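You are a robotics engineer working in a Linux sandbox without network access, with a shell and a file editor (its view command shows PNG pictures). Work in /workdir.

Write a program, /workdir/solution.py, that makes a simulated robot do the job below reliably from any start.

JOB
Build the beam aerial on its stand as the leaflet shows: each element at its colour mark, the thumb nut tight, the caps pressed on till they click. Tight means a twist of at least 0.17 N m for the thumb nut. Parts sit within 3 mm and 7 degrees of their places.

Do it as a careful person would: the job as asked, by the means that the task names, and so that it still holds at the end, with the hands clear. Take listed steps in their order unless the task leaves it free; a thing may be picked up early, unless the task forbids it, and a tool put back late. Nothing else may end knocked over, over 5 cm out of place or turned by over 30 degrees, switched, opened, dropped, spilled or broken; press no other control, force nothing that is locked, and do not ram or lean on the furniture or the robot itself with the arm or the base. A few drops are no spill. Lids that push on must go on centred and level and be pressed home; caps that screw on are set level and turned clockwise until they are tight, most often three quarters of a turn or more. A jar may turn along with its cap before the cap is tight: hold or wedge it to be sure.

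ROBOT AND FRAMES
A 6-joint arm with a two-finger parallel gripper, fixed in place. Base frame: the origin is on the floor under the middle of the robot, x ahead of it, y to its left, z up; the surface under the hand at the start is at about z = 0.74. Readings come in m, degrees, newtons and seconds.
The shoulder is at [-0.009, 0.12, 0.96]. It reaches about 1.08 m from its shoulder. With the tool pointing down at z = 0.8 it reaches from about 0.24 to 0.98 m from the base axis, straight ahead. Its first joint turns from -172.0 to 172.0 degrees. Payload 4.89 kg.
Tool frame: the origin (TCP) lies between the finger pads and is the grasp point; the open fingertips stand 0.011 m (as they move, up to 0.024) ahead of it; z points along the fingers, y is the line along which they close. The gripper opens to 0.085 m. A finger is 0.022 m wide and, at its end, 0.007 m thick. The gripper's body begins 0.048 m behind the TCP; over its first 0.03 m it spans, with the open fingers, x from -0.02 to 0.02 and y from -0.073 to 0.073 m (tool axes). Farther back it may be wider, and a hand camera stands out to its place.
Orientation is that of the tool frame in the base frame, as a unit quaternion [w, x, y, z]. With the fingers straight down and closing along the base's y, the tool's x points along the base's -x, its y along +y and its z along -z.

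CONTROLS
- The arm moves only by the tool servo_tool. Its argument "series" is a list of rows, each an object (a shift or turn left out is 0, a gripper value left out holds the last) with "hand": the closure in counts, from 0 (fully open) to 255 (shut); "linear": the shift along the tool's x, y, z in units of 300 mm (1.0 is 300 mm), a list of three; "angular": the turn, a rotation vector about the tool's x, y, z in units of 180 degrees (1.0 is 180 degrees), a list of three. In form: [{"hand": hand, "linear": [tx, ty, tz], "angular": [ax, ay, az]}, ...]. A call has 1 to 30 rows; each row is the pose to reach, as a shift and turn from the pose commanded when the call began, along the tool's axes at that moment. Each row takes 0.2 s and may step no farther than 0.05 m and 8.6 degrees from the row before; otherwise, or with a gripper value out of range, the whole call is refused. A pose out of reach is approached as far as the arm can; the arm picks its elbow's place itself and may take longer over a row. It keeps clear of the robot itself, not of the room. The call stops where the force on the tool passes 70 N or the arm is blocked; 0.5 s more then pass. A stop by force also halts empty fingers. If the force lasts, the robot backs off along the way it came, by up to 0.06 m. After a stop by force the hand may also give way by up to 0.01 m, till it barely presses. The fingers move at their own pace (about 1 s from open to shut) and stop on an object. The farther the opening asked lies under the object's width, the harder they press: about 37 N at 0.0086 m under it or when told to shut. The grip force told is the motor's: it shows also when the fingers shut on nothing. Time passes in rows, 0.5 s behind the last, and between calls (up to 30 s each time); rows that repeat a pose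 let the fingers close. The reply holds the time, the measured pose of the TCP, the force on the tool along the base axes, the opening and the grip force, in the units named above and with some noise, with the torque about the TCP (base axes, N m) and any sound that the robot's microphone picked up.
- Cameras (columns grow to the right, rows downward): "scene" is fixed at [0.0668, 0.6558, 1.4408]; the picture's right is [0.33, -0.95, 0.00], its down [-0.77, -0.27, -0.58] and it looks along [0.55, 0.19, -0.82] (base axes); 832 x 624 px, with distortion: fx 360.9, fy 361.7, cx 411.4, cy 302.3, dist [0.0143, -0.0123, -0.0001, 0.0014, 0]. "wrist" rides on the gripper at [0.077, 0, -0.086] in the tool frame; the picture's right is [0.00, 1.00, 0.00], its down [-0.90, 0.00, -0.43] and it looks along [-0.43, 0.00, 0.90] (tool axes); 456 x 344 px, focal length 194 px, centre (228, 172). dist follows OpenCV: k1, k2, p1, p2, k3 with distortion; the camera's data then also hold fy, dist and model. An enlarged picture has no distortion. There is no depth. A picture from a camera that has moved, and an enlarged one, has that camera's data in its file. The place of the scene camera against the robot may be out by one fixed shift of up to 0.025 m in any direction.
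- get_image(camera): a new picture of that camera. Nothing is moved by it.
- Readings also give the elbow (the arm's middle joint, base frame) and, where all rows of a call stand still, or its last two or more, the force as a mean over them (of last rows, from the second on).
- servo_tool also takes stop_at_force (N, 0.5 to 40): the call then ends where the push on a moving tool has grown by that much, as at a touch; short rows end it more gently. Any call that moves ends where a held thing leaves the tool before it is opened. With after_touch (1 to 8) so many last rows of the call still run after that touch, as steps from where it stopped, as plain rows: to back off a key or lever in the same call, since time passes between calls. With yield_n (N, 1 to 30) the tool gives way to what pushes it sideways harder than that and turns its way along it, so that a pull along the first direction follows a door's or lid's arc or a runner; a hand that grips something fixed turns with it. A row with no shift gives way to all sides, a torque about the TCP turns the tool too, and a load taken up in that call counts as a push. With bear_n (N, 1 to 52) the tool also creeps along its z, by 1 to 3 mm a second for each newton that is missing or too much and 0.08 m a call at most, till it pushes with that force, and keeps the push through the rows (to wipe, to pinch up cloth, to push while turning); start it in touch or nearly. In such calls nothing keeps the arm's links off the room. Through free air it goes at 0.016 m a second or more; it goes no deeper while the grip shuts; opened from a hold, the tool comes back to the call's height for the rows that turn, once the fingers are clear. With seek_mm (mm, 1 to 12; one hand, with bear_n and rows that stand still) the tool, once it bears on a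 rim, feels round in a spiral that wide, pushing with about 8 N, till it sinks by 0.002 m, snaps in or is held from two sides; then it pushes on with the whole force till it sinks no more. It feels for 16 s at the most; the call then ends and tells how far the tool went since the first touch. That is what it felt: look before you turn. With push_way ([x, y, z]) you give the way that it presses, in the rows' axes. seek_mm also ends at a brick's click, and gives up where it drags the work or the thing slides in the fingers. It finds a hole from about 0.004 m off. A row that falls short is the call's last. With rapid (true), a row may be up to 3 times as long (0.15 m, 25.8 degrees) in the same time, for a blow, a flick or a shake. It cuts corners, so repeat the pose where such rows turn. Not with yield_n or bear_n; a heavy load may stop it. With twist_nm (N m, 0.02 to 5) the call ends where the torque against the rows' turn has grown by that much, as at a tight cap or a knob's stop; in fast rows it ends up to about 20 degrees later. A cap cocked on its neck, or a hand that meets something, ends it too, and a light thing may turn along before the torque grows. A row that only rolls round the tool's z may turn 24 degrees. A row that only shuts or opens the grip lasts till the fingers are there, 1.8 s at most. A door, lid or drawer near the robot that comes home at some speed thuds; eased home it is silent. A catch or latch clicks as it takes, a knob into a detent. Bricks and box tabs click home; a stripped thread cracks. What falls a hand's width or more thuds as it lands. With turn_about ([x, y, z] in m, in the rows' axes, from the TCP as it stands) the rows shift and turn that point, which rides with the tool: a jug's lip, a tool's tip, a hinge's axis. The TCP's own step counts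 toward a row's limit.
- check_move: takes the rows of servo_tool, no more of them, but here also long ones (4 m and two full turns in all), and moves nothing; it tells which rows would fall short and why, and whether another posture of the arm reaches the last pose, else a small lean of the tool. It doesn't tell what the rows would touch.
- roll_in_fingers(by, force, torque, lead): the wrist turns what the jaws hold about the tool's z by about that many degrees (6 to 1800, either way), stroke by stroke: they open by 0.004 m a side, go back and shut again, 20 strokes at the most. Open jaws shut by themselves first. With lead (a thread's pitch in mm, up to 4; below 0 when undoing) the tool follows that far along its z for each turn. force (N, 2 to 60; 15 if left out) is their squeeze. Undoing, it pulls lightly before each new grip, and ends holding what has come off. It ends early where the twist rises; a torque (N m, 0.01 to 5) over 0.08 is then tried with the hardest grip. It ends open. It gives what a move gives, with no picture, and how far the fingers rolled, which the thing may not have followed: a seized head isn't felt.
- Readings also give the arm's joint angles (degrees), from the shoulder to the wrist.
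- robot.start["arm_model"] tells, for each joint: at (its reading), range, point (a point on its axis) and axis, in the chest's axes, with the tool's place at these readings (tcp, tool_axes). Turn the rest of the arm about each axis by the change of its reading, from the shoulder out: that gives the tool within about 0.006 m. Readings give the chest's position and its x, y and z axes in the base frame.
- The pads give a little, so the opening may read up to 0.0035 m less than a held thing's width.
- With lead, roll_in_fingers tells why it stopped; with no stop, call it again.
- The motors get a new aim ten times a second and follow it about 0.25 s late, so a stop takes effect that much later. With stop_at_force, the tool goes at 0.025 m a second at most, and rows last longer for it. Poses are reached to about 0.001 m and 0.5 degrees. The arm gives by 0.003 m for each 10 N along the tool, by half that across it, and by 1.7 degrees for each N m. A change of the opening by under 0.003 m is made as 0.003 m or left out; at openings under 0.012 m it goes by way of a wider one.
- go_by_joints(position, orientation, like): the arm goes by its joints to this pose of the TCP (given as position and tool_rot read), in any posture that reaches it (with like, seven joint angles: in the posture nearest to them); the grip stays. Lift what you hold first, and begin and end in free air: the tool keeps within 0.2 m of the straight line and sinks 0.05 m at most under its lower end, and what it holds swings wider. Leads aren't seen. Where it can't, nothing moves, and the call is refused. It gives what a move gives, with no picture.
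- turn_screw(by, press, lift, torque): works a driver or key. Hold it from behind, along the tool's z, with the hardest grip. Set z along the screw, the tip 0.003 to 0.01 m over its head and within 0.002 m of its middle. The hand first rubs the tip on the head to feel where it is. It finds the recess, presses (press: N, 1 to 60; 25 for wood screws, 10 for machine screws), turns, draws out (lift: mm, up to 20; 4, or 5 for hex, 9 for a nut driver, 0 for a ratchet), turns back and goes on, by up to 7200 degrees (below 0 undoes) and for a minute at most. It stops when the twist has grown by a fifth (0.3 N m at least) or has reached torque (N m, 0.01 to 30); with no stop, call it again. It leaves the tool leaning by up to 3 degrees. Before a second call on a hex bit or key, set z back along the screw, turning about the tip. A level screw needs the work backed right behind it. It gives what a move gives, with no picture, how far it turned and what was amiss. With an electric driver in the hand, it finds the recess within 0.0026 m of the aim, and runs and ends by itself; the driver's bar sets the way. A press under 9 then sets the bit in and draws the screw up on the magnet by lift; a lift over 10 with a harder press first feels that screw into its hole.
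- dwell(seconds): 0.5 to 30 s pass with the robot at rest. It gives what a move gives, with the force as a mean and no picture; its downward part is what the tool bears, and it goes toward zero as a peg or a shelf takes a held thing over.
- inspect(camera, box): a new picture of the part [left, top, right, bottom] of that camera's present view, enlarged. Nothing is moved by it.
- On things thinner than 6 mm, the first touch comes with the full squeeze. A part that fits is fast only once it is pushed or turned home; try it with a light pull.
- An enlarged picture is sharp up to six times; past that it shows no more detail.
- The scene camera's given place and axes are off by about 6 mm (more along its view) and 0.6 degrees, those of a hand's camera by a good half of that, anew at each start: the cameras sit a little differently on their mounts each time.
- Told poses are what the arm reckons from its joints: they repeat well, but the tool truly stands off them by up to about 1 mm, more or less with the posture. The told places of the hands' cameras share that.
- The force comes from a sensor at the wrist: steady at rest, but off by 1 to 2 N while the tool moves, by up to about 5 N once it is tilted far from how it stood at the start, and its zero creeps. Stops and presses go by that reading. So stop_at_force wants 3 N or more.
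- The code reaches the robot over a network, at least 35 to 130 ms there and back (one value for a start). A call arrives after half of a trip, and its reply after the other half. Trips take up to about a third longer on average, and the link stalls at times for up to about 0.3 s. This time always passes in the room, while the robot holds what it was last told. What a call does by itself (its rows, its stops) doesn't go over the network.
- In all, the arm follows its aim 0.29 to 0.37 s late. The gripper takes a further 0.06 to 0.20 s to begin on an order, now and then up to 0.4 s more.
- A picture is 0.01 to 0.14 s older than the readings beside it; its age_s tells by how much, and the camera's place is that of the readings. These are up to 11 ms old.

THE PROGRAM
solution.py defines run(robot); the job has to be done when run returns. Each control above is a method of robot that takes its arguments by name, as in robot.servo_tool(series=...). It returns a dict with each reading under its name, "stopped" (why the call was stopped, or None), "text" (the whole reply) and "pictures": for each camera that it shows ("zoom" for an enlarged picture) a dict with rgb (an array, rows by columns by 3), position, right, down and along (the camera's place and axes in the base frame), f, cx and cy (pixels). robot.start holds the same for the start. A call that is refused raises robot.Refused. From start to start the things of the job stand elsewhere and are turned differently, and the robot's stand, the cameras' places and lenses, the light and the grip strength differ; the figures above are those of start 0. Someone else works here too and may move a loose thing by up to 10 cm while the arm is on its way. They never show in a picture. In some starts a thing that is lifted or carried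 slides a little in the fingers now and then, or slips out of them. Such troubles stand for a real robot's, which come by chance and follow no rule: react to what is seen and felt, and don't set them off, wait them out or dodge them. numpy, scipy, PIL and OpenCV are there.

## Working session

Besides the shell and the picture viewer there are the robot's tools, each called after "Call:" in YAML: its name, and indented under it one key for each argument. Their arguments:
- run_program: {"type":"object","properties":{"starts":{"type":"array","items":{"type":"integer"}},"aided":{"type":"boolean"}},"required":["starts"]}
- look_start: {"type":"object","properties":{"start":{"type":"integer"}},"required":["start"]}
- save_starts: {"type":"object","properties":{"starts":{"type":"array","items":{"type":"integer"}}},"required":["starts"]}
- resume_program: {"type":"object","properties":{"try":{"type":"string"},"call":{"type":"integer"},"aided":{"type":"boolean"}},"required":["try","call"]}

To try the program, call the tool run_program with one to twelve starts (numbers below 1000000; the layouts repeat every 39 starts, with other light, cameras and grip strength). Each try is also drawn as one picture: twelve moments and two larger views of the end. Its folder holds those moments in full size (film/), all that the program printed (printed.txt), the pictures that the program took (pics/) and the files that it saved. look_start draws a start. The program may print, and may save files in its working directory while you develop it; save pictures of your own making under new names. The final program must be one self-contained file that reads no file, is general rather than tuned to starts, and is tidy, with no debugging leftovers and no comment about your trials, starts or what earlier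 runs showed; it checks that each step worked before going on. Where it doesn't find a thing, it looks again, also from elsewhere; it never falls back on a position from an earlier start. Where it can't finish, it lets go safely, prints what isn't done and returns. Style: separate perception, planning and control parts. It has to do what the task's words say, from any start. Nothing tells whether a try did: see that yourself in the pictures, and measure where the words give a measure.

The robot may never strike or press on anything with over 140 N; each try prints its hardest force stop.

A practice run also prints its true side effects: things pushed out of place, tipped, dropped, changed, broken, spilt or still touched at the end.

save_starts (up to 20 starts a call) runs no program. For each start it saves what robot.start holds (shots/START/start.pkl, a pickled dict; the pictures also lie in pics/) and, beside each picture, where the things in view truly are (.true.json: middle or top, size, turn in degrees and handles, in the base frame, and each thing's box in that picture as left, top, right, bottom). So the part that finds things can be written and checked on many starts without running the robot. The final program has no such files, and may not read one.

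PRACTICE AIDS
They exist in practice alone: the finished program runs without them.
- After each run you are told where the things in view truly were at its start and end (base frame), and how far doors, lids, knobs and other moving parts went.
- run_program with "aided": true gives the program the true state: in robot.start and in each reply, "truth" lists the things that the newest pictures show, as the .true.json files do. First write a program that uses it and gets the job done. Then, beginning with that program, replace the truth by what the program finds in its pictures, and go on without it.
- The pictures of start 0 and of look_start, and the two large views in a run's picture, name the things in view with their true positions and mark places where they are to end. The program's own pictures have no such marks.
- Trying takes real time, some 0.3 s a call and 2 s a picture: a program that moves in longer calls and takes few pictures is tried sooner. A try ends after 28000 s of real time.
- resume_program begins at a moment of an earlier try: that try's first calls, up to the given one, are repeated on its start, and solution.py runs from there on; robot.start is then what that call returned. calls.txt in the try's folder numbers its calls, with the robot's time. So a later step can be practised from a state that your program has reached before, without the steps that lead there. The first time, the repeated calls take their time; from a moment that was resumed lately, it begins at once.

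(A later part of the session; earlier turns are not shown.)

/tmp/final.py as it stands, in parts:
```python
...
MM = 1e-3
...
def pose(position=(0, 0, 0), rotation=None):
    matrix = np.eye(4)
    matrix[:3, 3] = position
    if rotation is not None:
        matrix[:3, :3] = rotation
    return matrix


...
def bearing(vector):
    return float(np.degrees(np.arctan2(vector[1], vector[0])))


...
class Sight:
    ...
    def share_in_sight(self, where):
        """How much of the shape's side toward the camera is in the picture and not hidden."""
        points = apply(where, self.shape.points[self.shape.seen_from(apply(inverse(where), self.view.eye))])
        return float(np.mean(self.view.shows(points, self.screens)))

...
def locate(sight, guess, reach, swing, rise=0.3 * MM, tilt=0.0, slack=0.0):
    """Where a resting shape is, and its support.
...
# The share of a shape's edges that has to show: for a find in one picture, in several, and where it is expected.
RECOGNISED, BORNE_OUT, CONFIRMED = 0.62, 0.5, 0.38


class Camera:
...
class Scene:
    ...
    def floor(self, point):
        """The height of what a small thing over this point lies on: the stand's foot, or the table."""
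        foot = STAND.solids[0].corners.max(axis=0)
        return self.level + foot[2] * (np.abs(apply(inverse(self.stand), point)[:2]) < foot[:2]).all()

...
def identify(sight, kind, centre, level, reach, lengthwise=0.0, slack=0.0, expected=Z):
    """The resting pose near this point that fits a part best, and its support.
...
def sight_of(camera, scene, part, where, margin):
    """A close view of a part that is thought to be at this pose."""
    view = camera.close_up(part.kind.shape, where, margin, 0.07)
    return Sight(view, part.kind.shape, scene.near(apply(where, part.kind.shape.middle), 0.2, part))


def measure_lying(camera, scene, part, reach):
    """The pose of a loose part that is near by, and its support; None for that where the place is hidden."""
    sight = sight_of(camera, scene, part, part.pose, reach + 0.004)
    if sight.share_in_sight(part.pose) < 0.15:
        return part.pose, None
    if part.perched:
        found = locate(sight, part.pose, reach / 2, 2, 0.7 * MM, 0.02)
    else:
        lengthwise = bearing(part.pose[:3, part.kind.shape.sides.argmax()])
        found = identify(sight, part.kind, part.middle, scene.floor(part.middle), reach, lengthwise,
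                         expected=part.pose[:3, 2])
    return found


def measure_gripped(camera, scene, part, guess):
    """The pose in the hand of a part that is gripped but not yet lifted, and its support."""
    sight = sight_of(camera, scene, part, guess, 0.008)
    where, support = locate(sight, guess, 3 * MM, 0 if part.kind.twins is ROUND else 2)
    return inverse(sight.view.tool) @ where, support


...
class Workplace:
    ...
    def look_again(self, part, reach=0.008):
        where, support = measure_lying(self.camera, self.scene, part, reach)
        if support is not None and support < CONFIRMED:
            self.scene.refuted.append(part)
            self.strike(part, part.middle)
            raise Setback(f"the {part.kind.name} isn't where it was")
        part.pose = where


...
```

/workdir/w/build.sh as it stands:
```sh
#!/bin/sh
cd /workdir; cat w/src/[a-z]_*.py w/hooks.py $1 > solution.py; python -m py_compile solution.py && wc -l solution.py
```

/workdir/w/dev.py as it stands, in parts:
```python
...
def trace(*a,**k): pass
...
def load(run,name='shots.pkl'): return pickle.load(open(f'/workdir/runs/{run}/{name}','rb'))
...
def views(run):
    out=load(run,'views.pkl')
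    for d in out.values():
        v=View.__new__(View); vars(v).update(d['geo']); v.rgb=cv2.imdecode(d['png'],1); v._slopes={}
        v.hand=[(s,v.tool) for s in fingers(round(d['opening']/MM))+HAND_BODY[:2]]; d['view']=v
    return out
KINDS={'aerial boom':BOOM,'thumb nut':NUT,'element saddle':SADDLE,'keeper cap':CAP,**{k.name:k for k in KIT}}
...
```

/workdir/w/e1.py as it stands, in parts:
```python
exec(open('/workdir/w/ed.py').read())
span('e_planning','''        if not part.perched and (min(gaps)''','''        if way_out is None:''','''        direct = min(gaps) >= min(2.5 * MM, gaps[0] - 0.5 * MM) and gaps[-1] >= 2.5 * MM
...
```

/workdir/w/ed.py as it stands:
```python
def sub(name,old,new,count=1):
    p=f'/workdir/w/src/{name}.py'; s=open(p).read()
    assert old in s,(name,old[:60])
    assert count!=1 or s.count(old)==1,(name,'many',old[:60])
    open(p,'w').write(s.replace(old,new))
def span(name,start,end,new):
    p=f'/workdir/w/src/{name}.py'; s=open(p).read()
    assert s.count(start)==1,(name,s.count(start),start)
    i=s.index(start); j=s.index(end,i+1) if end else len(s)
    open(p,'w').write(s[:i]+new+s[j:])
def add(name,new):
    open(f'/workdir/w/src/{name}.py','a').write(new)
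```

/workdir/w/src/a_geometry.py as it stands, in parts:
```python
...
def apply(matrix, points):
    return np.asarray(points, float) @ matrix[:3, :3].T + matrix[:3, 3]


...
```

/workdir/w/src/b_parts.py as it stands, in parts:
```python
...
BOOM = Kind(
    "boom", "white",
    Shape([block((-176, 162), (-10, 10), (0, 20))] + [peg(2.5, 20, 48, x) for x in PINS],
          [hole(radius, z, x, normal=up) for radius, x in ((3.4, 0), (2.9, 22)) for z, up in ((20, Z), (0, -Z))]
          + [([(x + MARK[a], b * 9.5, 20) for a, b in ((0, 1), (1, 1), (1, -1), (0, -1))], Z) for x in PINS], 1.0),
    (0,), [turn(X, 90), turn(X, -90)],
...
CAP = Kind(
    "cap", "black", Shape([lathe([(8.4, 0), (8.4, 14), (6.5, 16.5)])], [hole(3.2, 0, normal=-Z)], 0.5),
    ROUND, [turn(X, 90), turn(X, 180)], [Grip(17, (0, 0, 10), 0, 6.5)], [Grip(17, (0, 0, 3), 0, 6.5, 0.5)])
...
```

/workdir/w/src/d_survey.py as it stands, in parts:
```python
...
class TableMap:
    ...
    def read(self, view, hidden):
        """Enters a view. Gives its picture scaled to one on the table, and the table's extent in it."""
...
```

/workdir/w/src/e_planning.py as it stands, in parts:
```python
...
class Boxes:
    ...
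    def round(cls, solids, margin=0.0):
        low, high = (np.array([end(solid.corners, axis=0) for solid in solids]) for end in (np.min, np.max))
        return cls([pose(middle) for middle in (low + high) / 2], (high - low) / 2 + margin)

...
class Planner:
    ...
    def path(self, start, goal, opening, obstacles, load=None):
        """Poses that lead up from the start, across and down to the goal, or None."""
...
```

Call:
run_program:
  starts: [13,15]
  aided: true

```text
start 13: the program ran to its end; ended at 754 s after 249 calls; force stops 0; side effects: none; picture: runs/034_start13/film.png
truly, at the start (base frame, m): aerial boom middle [0.37, 0.445, 0.764], turned -40.0 degrees; element saddle middle [0.613, 0.505, 0.75], turned -34.0 degrees; red element middle [0.27, 0.741, 0.747], turned -46.0 degrees; element saddle middle [0.63, 0.18, 0.75], turned 155.0 degrees; gold element middle [0.148, 0.829, 0.747], turned -18.0 degrees; element saddle middle [0.559, 0.461, 0.75], turned -11.0 degrees; green element middle [0.441, 0.69, 0.747], turned -130.0 degrees; element saddle middle [0.801, 0.213, 0.75], turned -56.0 degrees; blue element middle [0.303, 0.854, 0.747], turned -46.0 degrees; element saddle middle [0.576, 0.287, 0.75], turned 72.0 degrees; purple element middle [0.375, 0.61, 0.747], turned -71.0 degrees; thumb nut middle [0.566, 0.197, 0.747], turned -121.0 degrees; keeper cap middle [0.64, 0.382, 0.748], turned -34.0 degrees; keeper cap middle [0.865, 0.461, 0.748], turned -9.0 degrees; keeper cap middle [0.7, 0.251, 0.748], turned -51.0 degrees; keeper cap middle [0.755, 0.367, 0.748], turned 44.0 degrees
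truly, at the end (base frame, m): aerial boom middle [0.487, 0.525, 0.828], turned -45.0 degrees; element saddle middle [0.703, 0.16, 0.75], turned -71.0 degrees; red element middle [0.27, 0.741, 0.747], turned -46.0 degrees; element saddle middle [0.63, 0.18, 0.75], turned 155.0 degrees; gold element middle [0.148, 0.829, 0.747], turned -18.0 degrees; element saddle middle [0.732, 0.43, 0.75], turned 0.0 degrees; green element middle [0.342, 0.73, 0.747], turned 140.0 degrees; element saddle middle [0.801, 0.213, 0.75], turned -56.0 degrees; blue element middle [0.303, 0.854, 0.747], turned -46.0 degrees; element saddle middle [0.386, 0.626, 0.826], turned 135.0 degrees; purple element middle [0.072, 0.79, 0.747], turned 0.0 degrees; thumb nut middle [0.491, 0.52, 0.831], turned -154.0 degrees; keeper cap middle [0.64, 0.382, 0.748], turned -34.0 degrees; keeper cap middle [0.865, 0.461, 0.748], turned -9.0 degrees; keeper cap middle [0.7, 0.251, 0.748], turned -51.0 degrees; keeper cap middle [0.755, 0.367, 0.748], turned 44.0 degrees
boom: the fingers didn't get round the purple element; trying again
boom: the hand is held off its aim; trying again
boom: the saddle isn't where it was; trying again
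thumb nut: the arm didn't get there: it fell short; trying again
2 [True, True, True]

start 15: the program ran to its end; ended at 657 s after 231 calls; force stops 0; side effects: none; picture: runs/034_start15/film.png
truly, at the start (base frame, m): aerial boom middle [0.476, 0.624, 0.764], turned 136.0 degrees; element saddle middle [0.842, 0.489, 0.75], turned -19.0 degrees; red element middle [0.27, 0.797, 0.747], turned -44.0 degrees; element saddle middle [0.361, 0.452, 0.75], turned -179.0 degrees; gold element middle [0.076, 0.789, 0.747], turned -46.0 degrees; element saddle middle [0.445, 0.381, 0.75], turned -137.0 degrees; green element middle [0.316, 0.619, 0.747], turned -4.0 degrees; element saddle middle [0.798, 0.425, 0.75], turned 134.0 degrees; blue element middle [0.208, 0.825, 0.747], turned -39.0 degrees; element saddle middle [0.815, 0.241, 0.75], turned 128.0 degrees; purple element middle [0.273, 0.714, 0.747], turned -37.0 degrees; thumb nut middle [0.647, 0.241, 0.747], turned 85.0 degrees; keeper cap middle [0.54, 0.447, 0.748], turned 32.0 degrees; keeper cap middle [0.734, 0.447, 0.748], turned -73.0 degrees; keeper cap middle [0.621, 0.29, 0.748], turned -117.0 degrees; keeper cap middle [0.786, 0.287, 0.748], turned 172.0 degrees
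truly, at the end (base frame, m): aerial boom middle [0.451, 0.56, 0.828], turned -45.0 degrees; element saddle middle [0.842, 0.489, 0.75], turned -19.0 degrees; red element middle [0.27, 0.797, 0.747], turned -44.0 degrees; element saddle middle [0.35, 0.661, 0.826], turned -45.0 degrees; gold element middle [0.076, 0.789, 0.747], turned -46.0 degrees; element saddle middle [0.445, 0.381, 0.75], turned -137.0 degrees; green element middle [0.605, 0.345, 0.747], turned -80.0 degrees; element saddle middle [0.798, 0.425, 0.75], turned 134.0 degrees; blue element middle [0.208, 0.825, 0.747], turned -39.0 degrees; element saddle middle [0.815, 0.241, 0.75], turned 128.0 degrees; purple element middle [0.216, 0.676, 0.747], turned -60.0 degrees; thumb nut middle [0.456, 0.555, 0.831], turned 57.0 degrees; keeper cap middle [0.727, 0.315, 0.748], turned 22.0 degrees; keeper cap middle [0.734, 0.447, 0.748], turned -73.0 degrees; keeper cap middle [0.621, 0.29, 0.748], turned -117.0 degrees; keeper cap middle [0.786, 0.287, 0.748], turned 172.0 degrees
boom: the hand is held off its aim; trying again
thumb nut: the arm didn't get there: it fell short; trying again
2 [True, True, True]
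```

```bash
cd /workdir; cat > w/t35.py <<'EOF'
exec(open('/workdir/w/dev.py').read())
import re,os,collections
rows=collections.defaultdict(list)
for r in sorted(os.listdir('/workdir/runs')):
    if int(r[:3])<21 or not os.path.exists(f'/workdir/runs/{r}/views.pkl'): continue
    for i,d in load(r,'views.pkl').items():
        w=d['words']
        if not w.startswith(('look','gripped')) or not d['truth']: continue
        k=next(k for n,k in KINDS.items() if w.split(' ',1)[1].startswith(n)); c=apply(d['poses'][0],k.shape.middle)
        t=[np.linalg.norm(np.array(t['centre'])[:2]-c[:2]) for t in d['truth'] if KINDS.get(t['name']) is k]
        if not t or (k is CAP and min(t)>0.004): continue
        rows[(w.split()[0],'boom' if k is BOOM else 'element' if k.is_long else k.name)].append((float(w.split()[-1]),min(t)*1e3,r,i))
for key,v in sorted(rows.items()):
    good=np.array([s for s,e,_,_ in v if e<4]); print(key,len(good),np.percentile(good,[0,1,5,25,50]).round(2))
    print('    wrong:',[(s,round(e),r,i) for s,e,r,i in sorted(v)[::-1] if e>=4][:9])
    print('    weak but right:',[(s,round(e),r,i) for s,e,r,i in sorted(v) if e<4][:5])
EOF
python w/t35.py
```

```text
('gripped', 'boom') 87 [0.55 0.61 0.76 0.85 0.88]
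    wrong: []
    weak but right: [(0.546, 2, '033_start20', 51), (0.621, 0, '033_start20', 58), (0.74, 1, '034_start13', 53), (0.757, 0, '033_start11', 27), (0.759, 0, '033_start20', 47)]
('gripped', 'cap') 210 [0.34 0.48 0.53 0.65 0.74]
    wrong: []
    weak but right: [(0.338, 1, '026_start77', 141), (0.445, 2, '026_start78', 31), (0.484, 1, '029_start1002', 125), (0.484, 1, '026_start76', 115), (0.488, 1, '021_start44', 110)]
('gripped', 'element') 343 [0.58 0.67 0.72 0.78 0.83]
    wrong: [(0.642, 5, '021_start42', 91), (0.617, 5, '021_start42', 83), (0.614, 5, '021_start42', 95), (0.593, 4, '021_start42', 99), (0.58, 5, '021_start42', 87)]
    weak but right: [(0.583, 1, '024_start57', 101), (0.631, 1, '021_start45', 100), (0.656, 1, '024_start57', 104), (0.663, 1, '026_start74', 75), (0.672, 1, '024_start57', 75)]
('gripped', 'saddle') 271 [0.62 0.65 0.7  0.77 0.8 ]
    wrong: []
    weak but right: [(0.615, 1, '021_start44', 55), (0.637, 1, '025_start65', 62), (0.641, 1, '026_start74', 49), (0.651, 1, '025_start67', 49), (0.653, 1, '024_start57', 60)]
('gripped', 'thumb nut') 54 [0.5  0.51 0.59 0.68 0.73]
    wrong: []
    weak but right: [(0.501, 1, '021_start49', 46), (0.527, 0, '024_start54', 40), (0.584, 1, '021_start44', 43), (0.589, 1, '029_start1002', 40), (0.591, 1, '025_start62', 42)]
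('look', 'boom') 103 [0.61 0.7  0.77 0.86 0.89]
    wrong: [(0.511, 23, '033_start27', 54), (0.431, 24, '033_start27', 55)]
    weak but right: [(0.606, 2, '033_start20', 50), (0.697, 1, '033_start20', 36), (0.715, 1, '033_start20', 32), (0.727, 1, '034_start13', 52), (0.747, 1, '033_start20', 57)]
('look', 'cap') 243 [0.5  0.53 0.57 0.64 0.68]
    wrong: []
    weak but right: [(0.497, 0, '026_start74', 120), (0.523, 1, '024_start57', 118), (0.53, 0, '025_start68', 112), (0.532, 0, '026_start74', 128), (0.537, 1, '024_start57', 108)]
('look', 'element') 477 [0.74 0.76 0.81 0.88 0.91]
    wrong: [(0.332, 69, '024_start50', 26), (0.29, 72, '023_start43', 28), (0.145, 89, '026_start46', 93), (0.107, 61, '021_start43', 28), (0.081, 83, '029_start1002', 79), (0.026, 73, '026_start77', 28), (0.014, 88, '025_start68', 65), (0.006, 85, '024_start59', 29), (0.004, 40, '026_start41', 25)]
    weak but right: [(0.739, 1, '025_start70', 77), (0.747, 1, '024_start57', 102), (0.749, 0, '021_start42', 102), (0.755, 1, '021_start42', 108), (0.758, 0, '021_start42', 78)]
('look', 'saddle') 314 [0.77 0.83 0.87 0.92 0.94]
    wrong: [(0.202, 17, '034_start13', 43), (0.009, 47, '026_start51', 45), (0.0, 46, '024_start54', 61)]
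    weak but right: [(0.768, 2, '025_start65', 63), (0.79, 1, '025_start65', 61), (0.807, 0, '021_start44', 73), (0.828, 1, '027_start9', 70), (0.835, 1, '024_start56', 56)]
('look', 'thumb nut') 59 [0.74 0.76 0.78 0.81 0.84]
    wrong: [(0.073, 82, '027_start8', 49)]
    weak but right: [(0.743, 1, '027_start8', 52), (0.765, 0, '026_start74', 41), (0.766, 0, '021_start43', 36), (0.778, 1, '025_start63', 39), (0.78, 0, '026_start82', 38)]
```

```bash
cd /workdir; cat > /tmp/e.py <<'EOF'
exec(open('/workdir/w/ed.py').read())
sub('d_survey','''RECOGNISED, BORNE_OUT, CONFIRMED = 0.62, 0.5, 0.38
''','''RECOGNISED, BORNE_OUT, CONFIRMED = 0.62, 0.5, 0.38
NOT_SLID = 0.56     # half of a long part's edges would still match if it had been slid along
''')
span('d_survey','def measure_lying(camera, scene, part, reach):','def measure_gripped(','''def measure_lying(camera, scene, part, reach):
    """The pose of a loose part that is near by, or None if it is gone; unchanged where its place is hidden."""
    sight = sight_of(camera, scene, part, part.pose, reach + 0.004)
    if sight.share_in_sight(part.pose) < 0.15:
        return part.pose
    if part.perched:
        where, support = locate(sight, part.pose, reach / 2, 2, 0.7 * MM, 0.02)
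    else:
        lengthwise = bearing(part.pose[:3, part.kind.shape.sides.argmax()])
        where, support = identify(sight, part.kind, part.middle, scene.floor(part.middle), reach, lengthwise,
                                  expected=part.pose[:3, 2])
    trace("look", part.kind.name, (apply(where, part.kind.shape.middle) - part.middle) / MM, round(where[2, 2]), support, view=sight.view, items=[(part.kind.shape, where, sight.screens)])
    return where if support > (NOT_SLID if part.kind.is_long and not part.perched else CONFIRMED) else None


''')
sub('g_job','''        where, support = measure_lying(self.camera, self.scene, part, reach)
        if support is not None and support < CONFIRMED:
''','''        if (where := measure_lying(self.camera, self.scene, part, reach)) is None:
''')
EOF
python /tmp/e.py; python w/final.py /tmp/final.py; sh w/build.sh w/exp_slip.py
```

```text
unused def run
2220 lines
2319 solution.py
```

Call:
run_program:
  starts: [16,17,18,19,21,22]
  aided: true

```text
start 16: the program ran to its end; ended at 2390 s after 964 calls; force stops 1, the hardest at 102 N; side effects: none; picture: runs/035_start16/film.png
truly, at the start (base frame, m): aerial boom middle [0.365, 0.419, 0.764], turned -36.0 degrees; element saddle middle [0.511, 0.407, 0.75], turned -79.0 degrees; red element middle [0.192, 0.672, 0.747], turned -47.0 degrees; element saddle middle [0.702, 0.302, 0.75], turned -162.0 degrees; gold element middle [0.193, 0.793, 0.747], turned -48.0 degrees; element saddle middle [0.663, 0.245, 0.75], turned -12.0 degrees; green element middle [0.369, 0.632, 0.747], turned -61.0 degrees; element saddle middle [0.589, 0.485, 0.75], turned -48.0 degrees; blue element middle [0.339, 0.836, 0.747], turned -46.0 degrees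; element saddle middle [0.674, 0.141, 0.75], turned 57.0 degrees; purple element middle [0.3, 0.641, 0.747], turned 138.0 degrees; thumb nut middle [0.609, 0.333, 0.747], turned 177.0 degrees; keeper cap middle [0.681, 0.47, 0.748], turned -13.0 degrees; keeper cap middle [0.775, 0.326, 0.748], turned -122.0 degrees; keeper cap middle [0.728, 0.375, 0.748], turned -149.0 degrees; keeper cap middle [0.92, 0.333, 0.748], turned 55.0 degrees
truly, at the end (base frame, m): aerial boom middle [0.486, 0.525, 0.828], turned -44.0 degrees; element saddle middle [0.43, 0.579, 0.826], turned 136.0 degrees; red element middle [0.192, 0.672, 0.747], turned -47.0 degrees; element saddle middle [0.672, 0.311, 0.75], turned 21.0 degrees; gold element middle [0.193, 0.793, 0.747], turned -48.0 degrees; element saddle middle [0.384, 0.624, 0.826], turned 136.0 degrees; green element middle [0.102, 0.789, 0.747], turned -40.0 degrees; element saddle middle [0.461, 0.549, 0.826], turned 136.0 degrees; blue element middle [0.339, 0.836, 0.747], turned -46.0 degrees; element saddle middle [0.505, 0.499, 0.837], turned 32.0 degrees; purple element middle [0.281, 0.67, 0.747], turned 140.0 degrees; thumb nut middle [0.491, 0.52, 0.831], turned -126.0 degrees; keeper cap middle [0.681, 0.47, 0.748], turned -13.0 degrees; keeper cap middle [0.775, 0.326, 0.748], turned -122.0 degrees; keeper cap middle [0.728, 0.375, 0.748], turned -149.0 degrees; keeper cap middle [0.92, 0.333, 0.748], turned 55.0 degrees
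boom: the part slipped out of the fingers; trying again
saddle on pin 1: the part slipped out of the fingers; trying again
saddle on pin 3: the part slipped out of the fingers; trying again
saddle on pin 3: the arm didn't get there: stopped in row 3: the force on the tool passed its limit at 102 N (the readings are from after the stop); the commanded pose is now the measured one; trying again
saddle on pin 4: it has shifted in the fingers; trying again
saddle on pin 4: it doesn't go on; trying again
saddle on pin 4: it doesn't go on; trying again
saddle on pin 4: it doesn't go on; trying again
saddle on pin 4: it doesn't go on; trying again
saddle on pin 4: it doesn't go on; trying again
saddle on pin 4: it doesn't go on; trying again
saddle on pin 4: it doesn't go on; trying again
saddle on pin 4: it doesn't go on; trying again
saddle on pin 4: it doesn't go on; trying again
saddle on pin 4: it doesn't go on; trying again
the saddle on pin 4 took too many tries
['saddle on pin 4', 'saddle on pin 5', 'red element on pin 1', 'gold element on pin 2', 'green element on pin 3', 'blue element on pin 4', 'purple element on pin 5', 'cap on pin 1', 'cap on pin 2', 'cap on pin 3', 'cap on pin 4', 'cap on pin 5']

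start 17: the program ran to its end; ended at 1247 s after 507 calls; force stops 0; side effects: none; picture: runs/035_start17/film.png
truly, at the start (base frame, m): aerial boom middle [0.481, 0.535, 0.764], turned 144.0 degrees; element saddle middle [0.422, 0.345, 0.75], turned 123.0 degrees; red element middle [0.231, 0.706, 0.747], turned -52.0 degrees; element saddle middle [0.645, 0.387, 0.75], turned -34.0 degrees; gold element middle [0.156, 0.852, 0.747], turned -27.0 degrees; element saddle middle [0.516, 0.325, 0.75], turned 111.0 degrees; green element middle [0.328, 0.502, 0.747], turned -15.0 degrees; element saddle middle [0.622, 0.263, 0.75], turned 56.0 degrees; blue element middle [0.141, 0.747, 0.747], turned -48.0 degrees; element saddle middle [0.746, 0.086, 0.75], turned -39.0 degrees; purple element middle [0.234, 0.607, 0.747], turned -65.0 degrees; thumb nut middle [0.47, 0.245, 0.747], turned 154.0 degrees; keeper cap middle [0.705, 0.524, 0.748], turned 15.0 degrees; keeper cap middle [0.814, 0.395, 0.748], turned 20.0 degrees; keeper cap middle [0.702, 0.18, 0.748], turned -90.0 degrees; keeper cap middle [0.789, 0.323, 0.748], turned 82.0 degrees
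truly, at the end (base frame, m): aerial boom middle [0.451, 0.489, 0.828], turned -45.0 degrees; element saddle middle [0.349, 0.59, 0.826], turned 135.0 degrees; red element middle [0.349, 0.589, 0.835], turned -45.0 degrees; element saddle middle [0.395, 0.544, 0.826], turned -44.0 degrees; gold element middle [0.395, 0.544, 0.835], turned -44.0 degrees; element saddle middle [0.49, 0.45, 0.826], turned -45.0 degrees; green element middle [0.393, 0.507, 0.805], turned -17.0 degrees; element saddle middle [0.427, 0.513, 0.826], turned -43.0 degrees; blue element middle [0.141, 0.747, 0.747], turned -48.0 degrees; element saddle middle [0.552, 0.389, 0.826], turned 135.0 degrees; purple element middle [0.234, 0.607, 0.747], turned -65.0 degrees; thumb nut middle [0.456, 0.484, 0.831], turned -112.0 degrees; keeper cap middle [0.705, 0.524, 0.748], turned 15.0 degrees; keeper cap middle [0.814, 0.395, 0.748], turned 20.0 degrees; keeper cap middle [0.702, 0.18, 0.748], turned -90.0 degrees; keeper cap middle [0.789, 0.323, 0.748], turned 82.0 degrees
boom: the part slipped out of the fingers; trying again
thumb nut: the part slipped out of the fingers; trying again
saddle on pin 2: the saddle isn't where it was; trying again
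saddle on pin 4: the part slipped out of the fingers; trying again
red element on pin 1: the part slipped out of the fingers; trying again
green element on pin 3: the part slipped out of the fingers; trying again
the green element lies where the hand can't get at it
['green element on pin 3', 'blue element on pin 4', 'purple element on pin 5', 'cap on pin 1', 'cap on pin 2', 'cap on pin 3', 'cap on pin 4', 'cap on pin 5']

start 18: the program ran to its end; ended at 2139 s after 969 calls; force stops 0; side effects: none; picture: runs/035_start18/film.png
truly, at the start (base frame, m): aerial boom middle [0.382, 0.476, 0.764], turned -47.0 degrees; element saddle middle [0.591, 0.573, 0.75], turned 31.0 degrees; red element middle [0.227, 0.9, 0.747], turned -34.0 degrees; element saddle middle [0.366, 0.604, 0.75], turned 118.0 degrees; gold element middle [0.205, 0.986, 0.747], turned -67.0 degrees; element saddle middle [0.467, 0.451, 0.75], turned -135.0 degrees; green element middle [0.275, 0.664, 0.747], turned -42.0 degrees; element saddle middle [0.513, 0.294, 0.75], turned -33.0 degrees; blue element middle [0.116, 0.72, 0.747], turned 60.0 degrees; element saddle middle [0.381, 0.546, 0.75], turned 139.0 degrees; purple element middle [0.286, 0.892, 0.747], turned -46.0 degrees; thumb nut middle [0.509, 0.558, 0.747], turned -4.0 degrees; keeper cap middle [0.599, 0.631, 0.748], turned 34.0 degrees; keeper cap middle [0.806, 0.476, 0.748], turned -7.0 degrees; keeper cap middle [0.665, 0.401, 0.748], turned 155.0 degrees; keeper cap middle [0.667, 0.281, 0.748], turned 81.0 degrees
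truly, at the end (base frame, m): aerial boom middle [0.451, 0.631, 0.828], turned -45.0 degrees; element saddle middle [0.427, 0.655, 0.826], turned 134.0 degrees; red element middle [0.349, 0.731, 0.835], turned -45.0 degrees; element saddle middle [0.395, 0.686, 0.826], turned 136.0 degrees; gold element middle [0.395, 0.686, 0.835], turned -44.0 degrees; element saddle middle [0.349, 0.731, 0.826], turned -45.0 degrees; green element middle [0.426, 0.654, 0.835], turned -46.0 degrees; element saddle middle [0.49, 0.592, 0.826], turned -43.0 degrees; blue element middle [0.49, 0.592, 0.835], turned -43.0 degrees; element saddle middle [0.552, 0.531, 0.826], turned -45.0 degrees; purple element middle [0.552, 0.531, 0.835], turned -45.0 degrees; thumb nut middle [0.456, 0.626, 0.831], turned 99.0 degrees; keeper cap middle [0.349, 0.731, 0.851], turned 51.0 degrees; keeper cap middle [0.42, 0.678, 0.838], turned 6.0 degrees; keeper cap middle [0.49, 0.592, 0.851], turned -12.0 degrees; keeper cap middle [0.396, 0.685, 0.851], turned 171.0 degrees
thumb nut: the part slipped out of the fingers; trying again
saddle on pin 1: the part slipped out of the fingers; trying again
saddle on pin 1: the part slipped out of the fingers; trying again
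purple element on pin 5: the part slipped out of the fingers; trying again
cap on pin 2: the part slipped out of the fingers; trying again
cap on pin 2: the part slipped out of the fingers; trying again
the cap isn't to be found
['cap on pin 5']

start 19: the program ran to its end; ended at 1979 s after 817 calls; force stops 0; side effects: none; picture: runs/035_start19/film.png
truly, at the start (base frame, m): aerial boom middle [0.468, 0.448, 0.764], turned 140.0 degrees; element saddle middle [0.77, 0.312, 0.75], turned 70.0 degrees; red element middle [0.322, 0.815, 0.747], turned -41.0 degrees; element saddle middle [0.689, 0.383, 0.75], turned 79.0 degrees; gold element middle [0.229, 0.871, 0.747], turned -178.0 degrees; element saddle middle [0.663, 0.581, 0.75], turned 73.0 degrees; green element middle [0.492, 0.695, 0.747], turned -6.0 degrees; element saddle middle [0.72, 0.207, 0.75], turned -100.0 degrees; blue element middle [0.145, 0.714, 0.747], turned -153.0 degrees; element saddle middle [0.941, 0.257, 0.75], turned -122.0 degrees; purple element middle [0.411, 0.777, 0.747], turned -47.0 degrees; thumb nut middle [0.68, 0.521, 0.747], turned 158.0 degrees; keeper cap middle [0.727, 0.492, 0.748], turned 96.0 degrees; keeper cap middle [0.833, 0.467, 0.748], turned 35.0 degrees; keeper cap middle [0.893, 0.442, 0.748], turned 13.0 degrees; keeper cap middle [0.899, 0.389, 0.748], turned 157.0 degrees
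truly, at the end (base frame, m): aerial boom middle [0.522, 0.56, 0.828], turned -45.0 degrees; element saddle middle [0.561, 0.521, 0.826], turned 135.0 degrees; red element middle [0.42, 0.66, 0.835], turned -45.0 degrees; element saddle middle [0.466, 0.615, 0.826], turned 135.0 degrees; gold element middle [0.466, 0.615, 0.835], turned 136.0 degrees; element saddle middle [0.421, 0.66, 0.826], turned 135.0 degrees; green element middle [0.497, 0.586, 0.835], turned -48.0 degrees; element saddle middle [0.623, 0.461, 0.826], turned 135.0 degrees; blue element middle [0.561, 0.521, 0.835], turned 135.0 degrees; element saddle middle [0.496, 0.585, 0.826], turned 134.0 degrees; purple element middle [0.622, 0.46, 0.835], turned -45.0 degrees; thumb nut middle [0.527, 0.555, 0.831], turned 149.0 degrees; keeper cap middle [0.42, 0.661, 0.851], turned 92.0 degrees; keeper cap middle [0.623, 0.46, 0.851], turned 166.0 degrees; keeper cap middle [0.497, 0.585, 0.851], turned 12.0 degrees; keeper cap middle [0.561, 0.521, 0.851], turned 142.0 degrees
boom: the part slipped out of the fingers; trying again
saddle on pin 1: the saddle isn't where it was; trying again
saddle on pin 3: the part slipped out of the fingers; trying again
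saddle on pin 3: the part slipped out of the fingers; trying again
gold element on pin 2: the part slipped out of the fingers; trying again
gold element on pin 2: the part slipped out of the fingers; trying again
green element on pin 3: the part slipped out of the fingers; trying again
blue element on pin 4: the part slipped out of the fingers; trying again
purple element on pin 5: the part slipped out of the fingers; trying again
cap on pin 3: the part slipped out of the fingers; trying again
cap on pin 5: the part slipped out of the fingers; trying again
[]

start 21: the program ran to its end; ended at 1445 s after 553 calls; force stops 0; side effects: none; picture: runs/035_start21/film.png
truly, at the start (base frame, m): aerial boom middle [0.36, 0.508, 0.764], turned 143.0 degrees; element saddle middle [0.728, 0.266, 0.75], turned 96.0 degrees; red element middle [0.336, 0.749, 0.747], turned -42.0 degrees; element saddle middle [0.75, 0.348, 0.75], turned -53.0 degrees; gold element middle [0.218, 0.88, 0.747], turned -97.0 degrees; element saddle middle [0.58, 0.325, 0.75], turned 26.0 degrees; green element middle [0.433, 0.638, 0.747], turned -7.0 degrees; element saddle middle [0.627, 0.44, 0.75], turned -24.0 degrees; blue element middle [0.242, 0.729, 0.747], turned -45.0 degrees; element saddle middle [0.816, 0.505, 0.75], turned -57.0 degrees; purple element middle [0.364, 0.679, 0.747], turned -46.0 degrees; thumb nut middle [0.693, 0.366, 0.747], turned 154.0 degrees; keeper cap middle [0.67, 0.317, 0.748], turned 147.0 degrees; keeper cap middle [0.761, 0.424, 0.748], turned -30.0 degrees; keeper cap middle [0.913, 0.314, 0.748], turned 159.0 degrees; keeper cap middle [0.937, 0.229, 0.748], turned -67.0 degrees
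truly, at the end (base frame, m): aerial boom middle [0.557, 0.525, 0.828], turned -45.0 degrees; element saddle middle [0.502, 0.58, 0.826], turned 135.0 degrees; red element middle [0.456, 0.625, 0.835], turned 134.0 degrees; element saddle middle [0.596, 0.486, 0.826], turned 135.0 degrees; gold element middle [0.497, 0.638, 0.801], turned 30.0 degrees; element saddle middle [0.456, 0.626, 0.826], turned 134.0 degrees; green element middle [0.743, 0.19, 0.747], turned -100.0 degrees; element saddle middle [0.533, 0.549, 0.826], turned -45.0 degrees; blue element middle [0.242, 0.729, 0.747], turned -45.0 degrees; element saddle middle [0.658, 0.424, 0.826], turned 135.0 degrees; purple element middle [0.364, 0.679, 0.747], turned -46.0 degrees; thumb nut middle [0.562, 0.52, 0.831], turned 68.0 degrees; keeper cap middle [0.67, 0.317, 0.748], turned 147.0 degrees; keeper cap middle [0.761, 0.424, 0.748], turned -30.0 degrees; keeper cap middle [0.913, 0.314, 0.748], turned 159.0 degrees; keeper cap middle [0.937, 0.229, 0.748], turned -67.0 degrees
boom: the part slipped out of the fingers; trying again
thumb nut: the part slipped out of the fingers; trying again
saddle on pin 2: the part slipped out of the fingers; trying again
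saddle on pin 2: the part slipped out of the fingers; trying again
red element on pin 1: the part slipped out of the fingers; trying again
gold element on pin 2: the part slipped out of the fingers; trying again
the gold element lies where the hand can't get at it
['gold element on pin 2', 'green element on pin 3', 'blue element on pin 4', 'purple element on pin 5', 'cap on pin 1', 'cap on pin 2', 'cap on pin 3', 'cap on pin 4', 'cap on pin 5']

start 22: the program ran to its end; ended at 2151 s after 890 calls; force stops 0; side effects: none; picture: runs/035_start22/film.png
truly, at the start (base frame, m): aerial boom middle [0.441, 0.652, 0.764], turned 37.0 degrees; element saddle middle [0.781, 0.307, 0.75], turned -119.0 degrees; red element middle [0.322, 0.817, 0.747], turned -54.0 degrees; element saddle middle [0.666, 0.511, 0.75], turned 83.0 degrees; gold element middle [0.173, 0.86, 0.747], turned -53.0 degrees; element saddle middle [0.607, 0.695, 0.75], turned -92.0 degrees; green element middle [0.398, 0.7, 0.747], turned -50.0 degrees; element saddle middle [0.467, 0.461, 0.75], turned -167.0 degrees; blue element middle [0.333, 0.905, 0.747], turned -53.0 degrees; element saddle middle [0.68, 0.406, 0.75], turned 101.0 degrees; purple element middle [0.424, 0.793, 0.747], turned -43.0 degrees; thumb nut middle [0.584, 0.441, 0.747], turned -142.0 degrees; keeper cap middle [0.771, 0.563, 0.748], turned 93.0 degrees; keeper cap middle [0.856, 0.514, 0.748], turned -67.0 degrees; keeper cap middle [0.749, 0.461, 0.748], turned 59.0 degrees; keeper cap middle [0.792, 0.38, 0.748], turned 90.0 degrees
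truly, at the end (base frame, m): aerial boom middle [0.557, 0.595, 0.828], turned -45.0 degrees; element saddle middle [0.596, 0.557, 0.826], turned 136.0 degrees; red element middle [0.457, 0.698, 0.835], turned -45.0 degrees; element saddle middle [0.657, 0.494, 0.826], turned 135.0 degrees; gold element middle [0.503, 0.651, 0.835], turned -45.0 degrees; element saddle middle [0.533, 0.621, 0.826], turned -45.0 degrees; green element middle [0.533, 0.621, 0.835], turned -45.0 degrees; element saddle middle [0.457, 0.698, 0.826], turned -45.0 degrees; blue element middle [0.596, 0.557, 0.835], turned -42.0 degrees; element saddle middle [0.502, 0.651, 0.826], turned 135.0 degrees; purple element middle [0.657, 0.494, 0.835], turned 136.0 degrees; thumb nut middle [0.562, 0.591, 0.831], turned -151.0 degrees; keeper cap middle [0.457, 0.697, 0.851], turned 91.0 degrees; keeper cap middle [0.593, 0.53, 0.748], turned -124.0 degrees; keeper cap middle [0.503, 0.651, 0.851], turned 57.0 degrees; keeper cap middle [0.533, 0.62, 0.851], turned 90.0 degrees
boom: the part slipped out of the fingers; trying again
thumb nut: the part slipped out of the fingers; trying again
saddle on pin 4: the fingers didn't get round the saddle; trying again
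saddle on pin 4: the part slipped out of the fingers; trying again
saddle on pin 4: the part slipped out of the fingers; trying again
green element on pin 3: the part slipped out of the fingers; trying again
purple element on pin 5: the part slipped out of the fingers; trying again
cap on pin 3: the part slipped out of the fingers; trying again
cap on pin 5: the part slipped out of the fingers; trying again
the cap lies where the hand can't get at it
['cap on pin 5']
```

```bash
cd /workdir; grep -n -B22 -A32 "passed its limit at 102" runs/035_start16/log.txt | grep -v "^[0-9]*-scan" | sed 's/  */ /g; s/\([0-9]\.[0-9][0-9][0-9]\)[0-9]*/\1/g' | cut -c1-210; cat w/tm.py w/t29.py
```

```text
191-recognise saddle [0.337 1.019 0.755] 0 0.360 <t099>
193-recognise saddle [0.6 0.457 0.740] 1 0.380 <t101>
195-lump saddle [0.524 0.505 0.848] [-0.368 -0.256 0.893] 0.035 13.468
196-perched saddle [0.510 0.496 0.858] [0.524 0.505 0.848] [-0.441 0.896 -0.045] 0.255 1.000 <t103>
197-perched saddle [0.510 0.496 0.858] [0.524 0.505 0.848] [-0.441 0.896 -0.045] 0.255 1.000 <t104>
198-perched saddle [0.510 0.496 0.858] [0.524 0.505 0.848] [-0.441 0.896 -0.045] 0.255 1.000 <t105>
199-lump saddle [0.331 0.968 0.797] [ 0.134 0.667 -0.732] 0.107 13.080
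200-perched saddle [0.333 0.964 0.794] [0.331 0.968 0.797] [-0.601 0.798 0.028 ] 0.189 1.000 <t106>
201-perched saddle [0.333 0.964 0.794] [0.331 0.968 0.797] [-0.601 0.798 0.028 ] 0.189 1.000 <t107>
202-perched saddle [0.333 0.964 0.794] [0.331 0.968 0.797] [-0.601 0.798 0.028 ] 0.189 1.000 <t108>
203-lump saddle [0.497 0.470 0.750] [-0.566 -0.352 0.745 ] 0.016 10.446
204-perched saddle [0.505 0.480 0.734] [0.497 0.470 0.750] [-0.945 0.313 -0.085] 0.237 0.259 <t109>
205-perched saddle [0.505 0.480 0.734] [0.497 0.470 0.750] [-0.945 0.313 -0.085] 0.237 0.259 <t110>
206-perched saddle [0.505 0.480 0.734] [0.497 0.470 0.750] [-0.945 0.313 -0.085] 0.237 0.259 <t111>
207-lump saddle [0.445 0.524 0.752] [ 0.120 -0.035 0.992] 0.017 7.552
208-perched saddle [0.450 0.532 0.735] [0.445 0.524 0.752] [ 0.347 0.935 -0.059] 0.179 0.470 <t112>
209-perched saddle [0.450 0.532 0.735] [0.445 0.524 0.752] [ 0.347 0.935 -0.059] 0.179 0.470 <t113>
210-perched saddle [0.450 0.532 0.735] [0.445 0.524 0.752] [ 0.347 0.935 -0.059] 0.179 0.470 <t114>
211- #369 t=1039.1 servo_tool 3 {} h=130 p=[0.443, 0.536, 0.858] f=[14.3, 13.6, 1.6] tq=[0.21, -0.38, 0.05] op=0.046 g=10.1 
212-grasp saddle 31 2.132 True False [ 0. 0. -1.] 81.467
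213: #370 t=1040.2 servo_tool 28 {} h= p=[0.439, 0.530, 0.858] f=[9.3, 8.1, 2.4] tq=[0.11, -0.28, -0.03] op=0.06 g=7.0 stops so far: 1, the hardest at 102 N | stopped in row 3: the force on the tool passed its 
214:SETBACK saddle on pin 3 the arm didn't get there: stopped in row 3: the force on the tool passed its limit at 102 N (the readings are from after the stop); the commanded pose is now the measured one <s3>
215- #371 t=1045.5 servo_tool 23 {'stop_at_force': 12} h= p=[0.435, 0.526, 0.902] f=[-0.3, 0.4, -0.4] tq=[-0.05, -0.05, 0.0] op=0.056 g=0.0 stops so far: 1, the hardest at 102 N
216- #372 t=1047.2 servo_tool 3 {} h=130 p=[0.435, 0.526, 0.902] f=[-0.5, 0.4, -0.4] tq=[-0.05, -0.08, 0.0] op=0.041 g=0.1 stops so far: 1, the hardest at 102 N
217-grasp saddle 31 2.268 True False [ 0. 0. -1.] -98.533
218- #373 t=1054.0 servo_tool 30 {} h= p=[0.753, 0.273, 0.901] f=[-0.6, 0.2, 0.5] tq=[-0.02, -0.08, 0.01] op=0.041 g=0.0 stops so far: 1, the hardest at 102 N
219- #374 t=1057.5 servo_tool 14 {} h= p=[0.818, 0.156, 0.810] f=[-0.3, 0.2, 0.2] tq=[-0.01, -0.05, 0.01] op=0.041 g=0.1 stops so far: 1, the hardest at 102 N
220- #375 t=1058.8 servo_tool 3 {} h= p=[0.823, 0.158, 0.811] f=[-0.8, 0.0, -0.2] tq=[0.0, -0.12, 0.0] op=0.041 g=0.1 stops so far: 1, the hardest at 102 N
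221-look saddle [ 0.215 -0.011 0.031] 1 0.947 <t115>
222- #377 t=1063.5 servo_tool 3 {} h= p=[0.823, 0.158, 0.791] f=[0.0, 0.0, 0.4] tq=[0.01, -0.01, 0.0] op=0.041 g=0.1 stops so far: 1, the hardest at 102 N
223- #378 t=1066.8 servo_tool 13 {'stop_at_force': 6} h= p=[0.823, 0.158, 0.767] f=[-0.5, 0.5, 0.3] tq=[-0.05, -0.08, 0.01] op=0.041 g=0.0 stops so far: 1, the hardest at 102 N
224- #379 t=1068.5 servo_tool 3 {} h=255 p=[0.823, 0.158, 0.767] f=[-0.5, 0.3, 0.3] tq=[-0.02, -0.07, 0.01] op=0.031 g=23.2 stops so far: 1, the hardest at 102 N
225-gripped saddle [ 0.059 -0.281 -0.110] 0.050 0.888 <t116>
226- #381 t=1070.5 servo_tool 5 {} h= p=[0.823, 0.158, 0.812] f=[-0.4, -0.4, -0.4] tq=[0.07, -0.05, -0.01] op=0.031 g=23.0 stops so far: 1, the hardest at 102 N
227- #382 t=1077.2 servo_tool 30 {} h= p=[0.589, 0.470, 0.892] f=[-0.5, 0.0, -0.1] tq=[0.03, -0.07, 0.0] op=0.030 g=22.4 stops so far: 1, the hardest at 102 N
228- #383 t=1080.5 servo_tool 13 {} h= p=[0.461, 0.548, 0.892] f=[0.4, 0.2, 0.1] tq=[0.01, 0.05, -0.01] op=0.030 g=22.9 stops so far: 1, the hardest at 102 N
229-carried saddle [-0.001 0.000 -0.042] [ 0. 0. -0.005] 0.856 <t117>
230-seat [ 0.646 -0.538 -0.115] 0.734 0.844 <t118>
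231- #386 t=1082.3 servo_tool 3 {} h= p=[0.460, 0.547, 0.883] f=[-0.7, -0.3, 0.2] tq=[0.05, -0.1, 0.0] op=0.030 g=22.4 stops so far: 1, the hardest at 102 N
232- #387 t=1083.6 servo_tool 3 {} h= p=[0.461, 0.549, 0.883] f=[-0.2, -0.1, 0.4] tq=[0.03, -0.04, 0.0] op=0.030 g=22.2 stops so far: 1, the hardest at 102 N
233- #388 t=1088.7 servo_tool 22 {'stop_at_force': 6} h= p=[0.461, 0.549, 0.843] f=[-1.1, -0.6, 3.5] tq=[-0.04, -0.02, 0.0] op=0.030 g=22.7 stops so far: 1, the hardest at 102 N
234-down saddle on pin 3 0.000 [ 0.243 0.000 -0.037] [-1.1 -0.6 3.5]
235- #389 t=1090.2 servo_tool 3 {} h=130 p=[0.461, 0.549, 0.841] f=[-0.4, 0.0, 0.0] tq=[0.01, -0.06, 0.0] op=0.041 g=0.0 stops so far: 1, the hardest at 102 N
236- #390 t=1091.8 servo_tool 5 {} h= p=[0.461, 0.549, 0.886] f=[-0.7, 0.2, 0.1] tq=[-0.01, -0.1, -0.03] op=0.041 g=0.0 stops so far: 1, the hardest at 102 N
237-on pin saddle [0.065 0.341 0.465] 0.132 0.895 <t119>
238-grasp saddle 31 46.608 False False [ 0.397 0.084 -0.913] 34.839
239- #392 t=1096.7 servo_tool 19 {} h= p=[0.522, 0.673, 0.812] f=[0.5, 1.3, 0.2] tq=[-0.15, 0.08, -0.06] op=0.041 g=0.1 stops so far: 1, the hardest at 102 N
240-look saddle [-0.477 0.120 0.554] -1 0.884 <t120>
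241- #394 t=1098.4 servo_tool 3 {} h= p=[0.53, 0.675, 0.794] f=[-0.1, 1.3, -0.1] tq=[-0.14, -0.02, -0.06] op=0.041 g=0.0 stops so far: 1, the hardest at 102 N
242- #395 t=1101.7 servo_tool 13 {'stop_at_force': 6} h= p=[0.539, 0.677, 0.771] f=[0.2, 1.5, -0.2] tq=[-0.18, 0.0, -0.07] op=0.041 g=0.0 stops so far: 1, the hardest at 102 N
243- #396 t=1103.3 servo_tool 3 {} h=255 p=[0.539, 0.677, 0.771] f=[0.2, 1.7, 0.1] tq=[-0.21, 0.01, -0.07] op=0.030 g=22.9 stops so far: 1, the hardest at 102 N
244-gripped saddle [-0.168 -0.052 0.164] 0.108 0.801 <t121>
245- #398 t=1105.4 servo_tool 5 {} h= p=[0.521, 0.673, 0.813] f=[0.4, 1.5, -0.5] tq=[-0.15, 0.02, -0.08] op=0.030 g=23.0 stops so far: 1, the hardest at 102 N
246-put down saddle [0.642 0.339 0.760] -1.000 0.000 [-0.035 0.029 -0.998]
import sys,cv2,numpy as np
n=int(sys.argv[1]); ims=[]
for a in sys.argv[2:]:
    if '_' in a: run=a; continue
    for i in range(int(a.split('-')[0]),int(a.split('-')[-1])+1):
        im=cv2.imread(f'/workdir/runs/{run}/t{i:03d}.jpg')
        if im is not None: ims.append(im)
while len(ims)%n: ims.append(np.zeros_like(ims[0]))
im=np.vstack([np.hstack(ims[i:i+n]) for i in range(0,len(ims),n)])
if im.shape[1]>1800: im=cv2.resize(im,None,fx=1800/im.shape[1],fy=1800/im.shape[1],interpolation=cv2.INTER_AREA)
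cv2.imwrite('/workdir/w/v.png',im)
exec(open('/workdir/w/dev.py').read())
import collections
run,k,name=sys.argv[1],int(sys.argv[2]),sys.argv[3]
pl=state(run,k); print(load(run,'states.pkl')[k]['words'])
for part in [p for p in pl.scene.loose() if name in p.kind.name]:
    S=pl.scene.stand; rel=inverse(S)@part.pose
    print(part.perched,'rel\n',rel,'middle',apply(rel,part.kind.shape.middle))
    print('stand',place(S),bearing(S[:3,0]), [(p.kind.name,round((inverse(S)@p.pose)[0,3]*1000)) for p in pl.scene.parts if p.mounted])
    obs=pl.obstacles(part); raised=obs.without_first()
    for gs in (square_grasps(part,part.kind.grips+part.kind.other_grips,LEANS),rough_grasps(part)):
        why=collections.Counter()
        for g in gs:
            att=best_attitude(part.kind,g)
            L=pl.kinematics.links(g.tool)
            if L is None: r='reach'
            elif L.gap(obs)<0.7*TIP_ROOM: r='links'
            elif pl.clearance(g.tool,g.opening,obs)<0.7*TIP_ROOM: r='hit'
            else:
                way=[g.tool@shift(z=-STAND_OFF*s) for s in (0,.25,.6,1)]
                room=min(pl.clearance(t,o,raised) for t in way for o in (g.opening,g.width))
                load_=shape_boxes(part.kind.shape).at(g.held); gaps=[load_.at(t).gap(raised) for t in way]
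                r='room' if room<2.5*MM else 'load' if (min(gaps)<min(2.5*MM,gaps[0]-0.5*MM) or gaps[-1]<2.5*MM) else 'fit' if not fits_round(part.kind.shape,g) else 'ok' if pl.workable(part,g,obs) else 'wayout'
            why[r,att is not None]+=1
        print(why)
```

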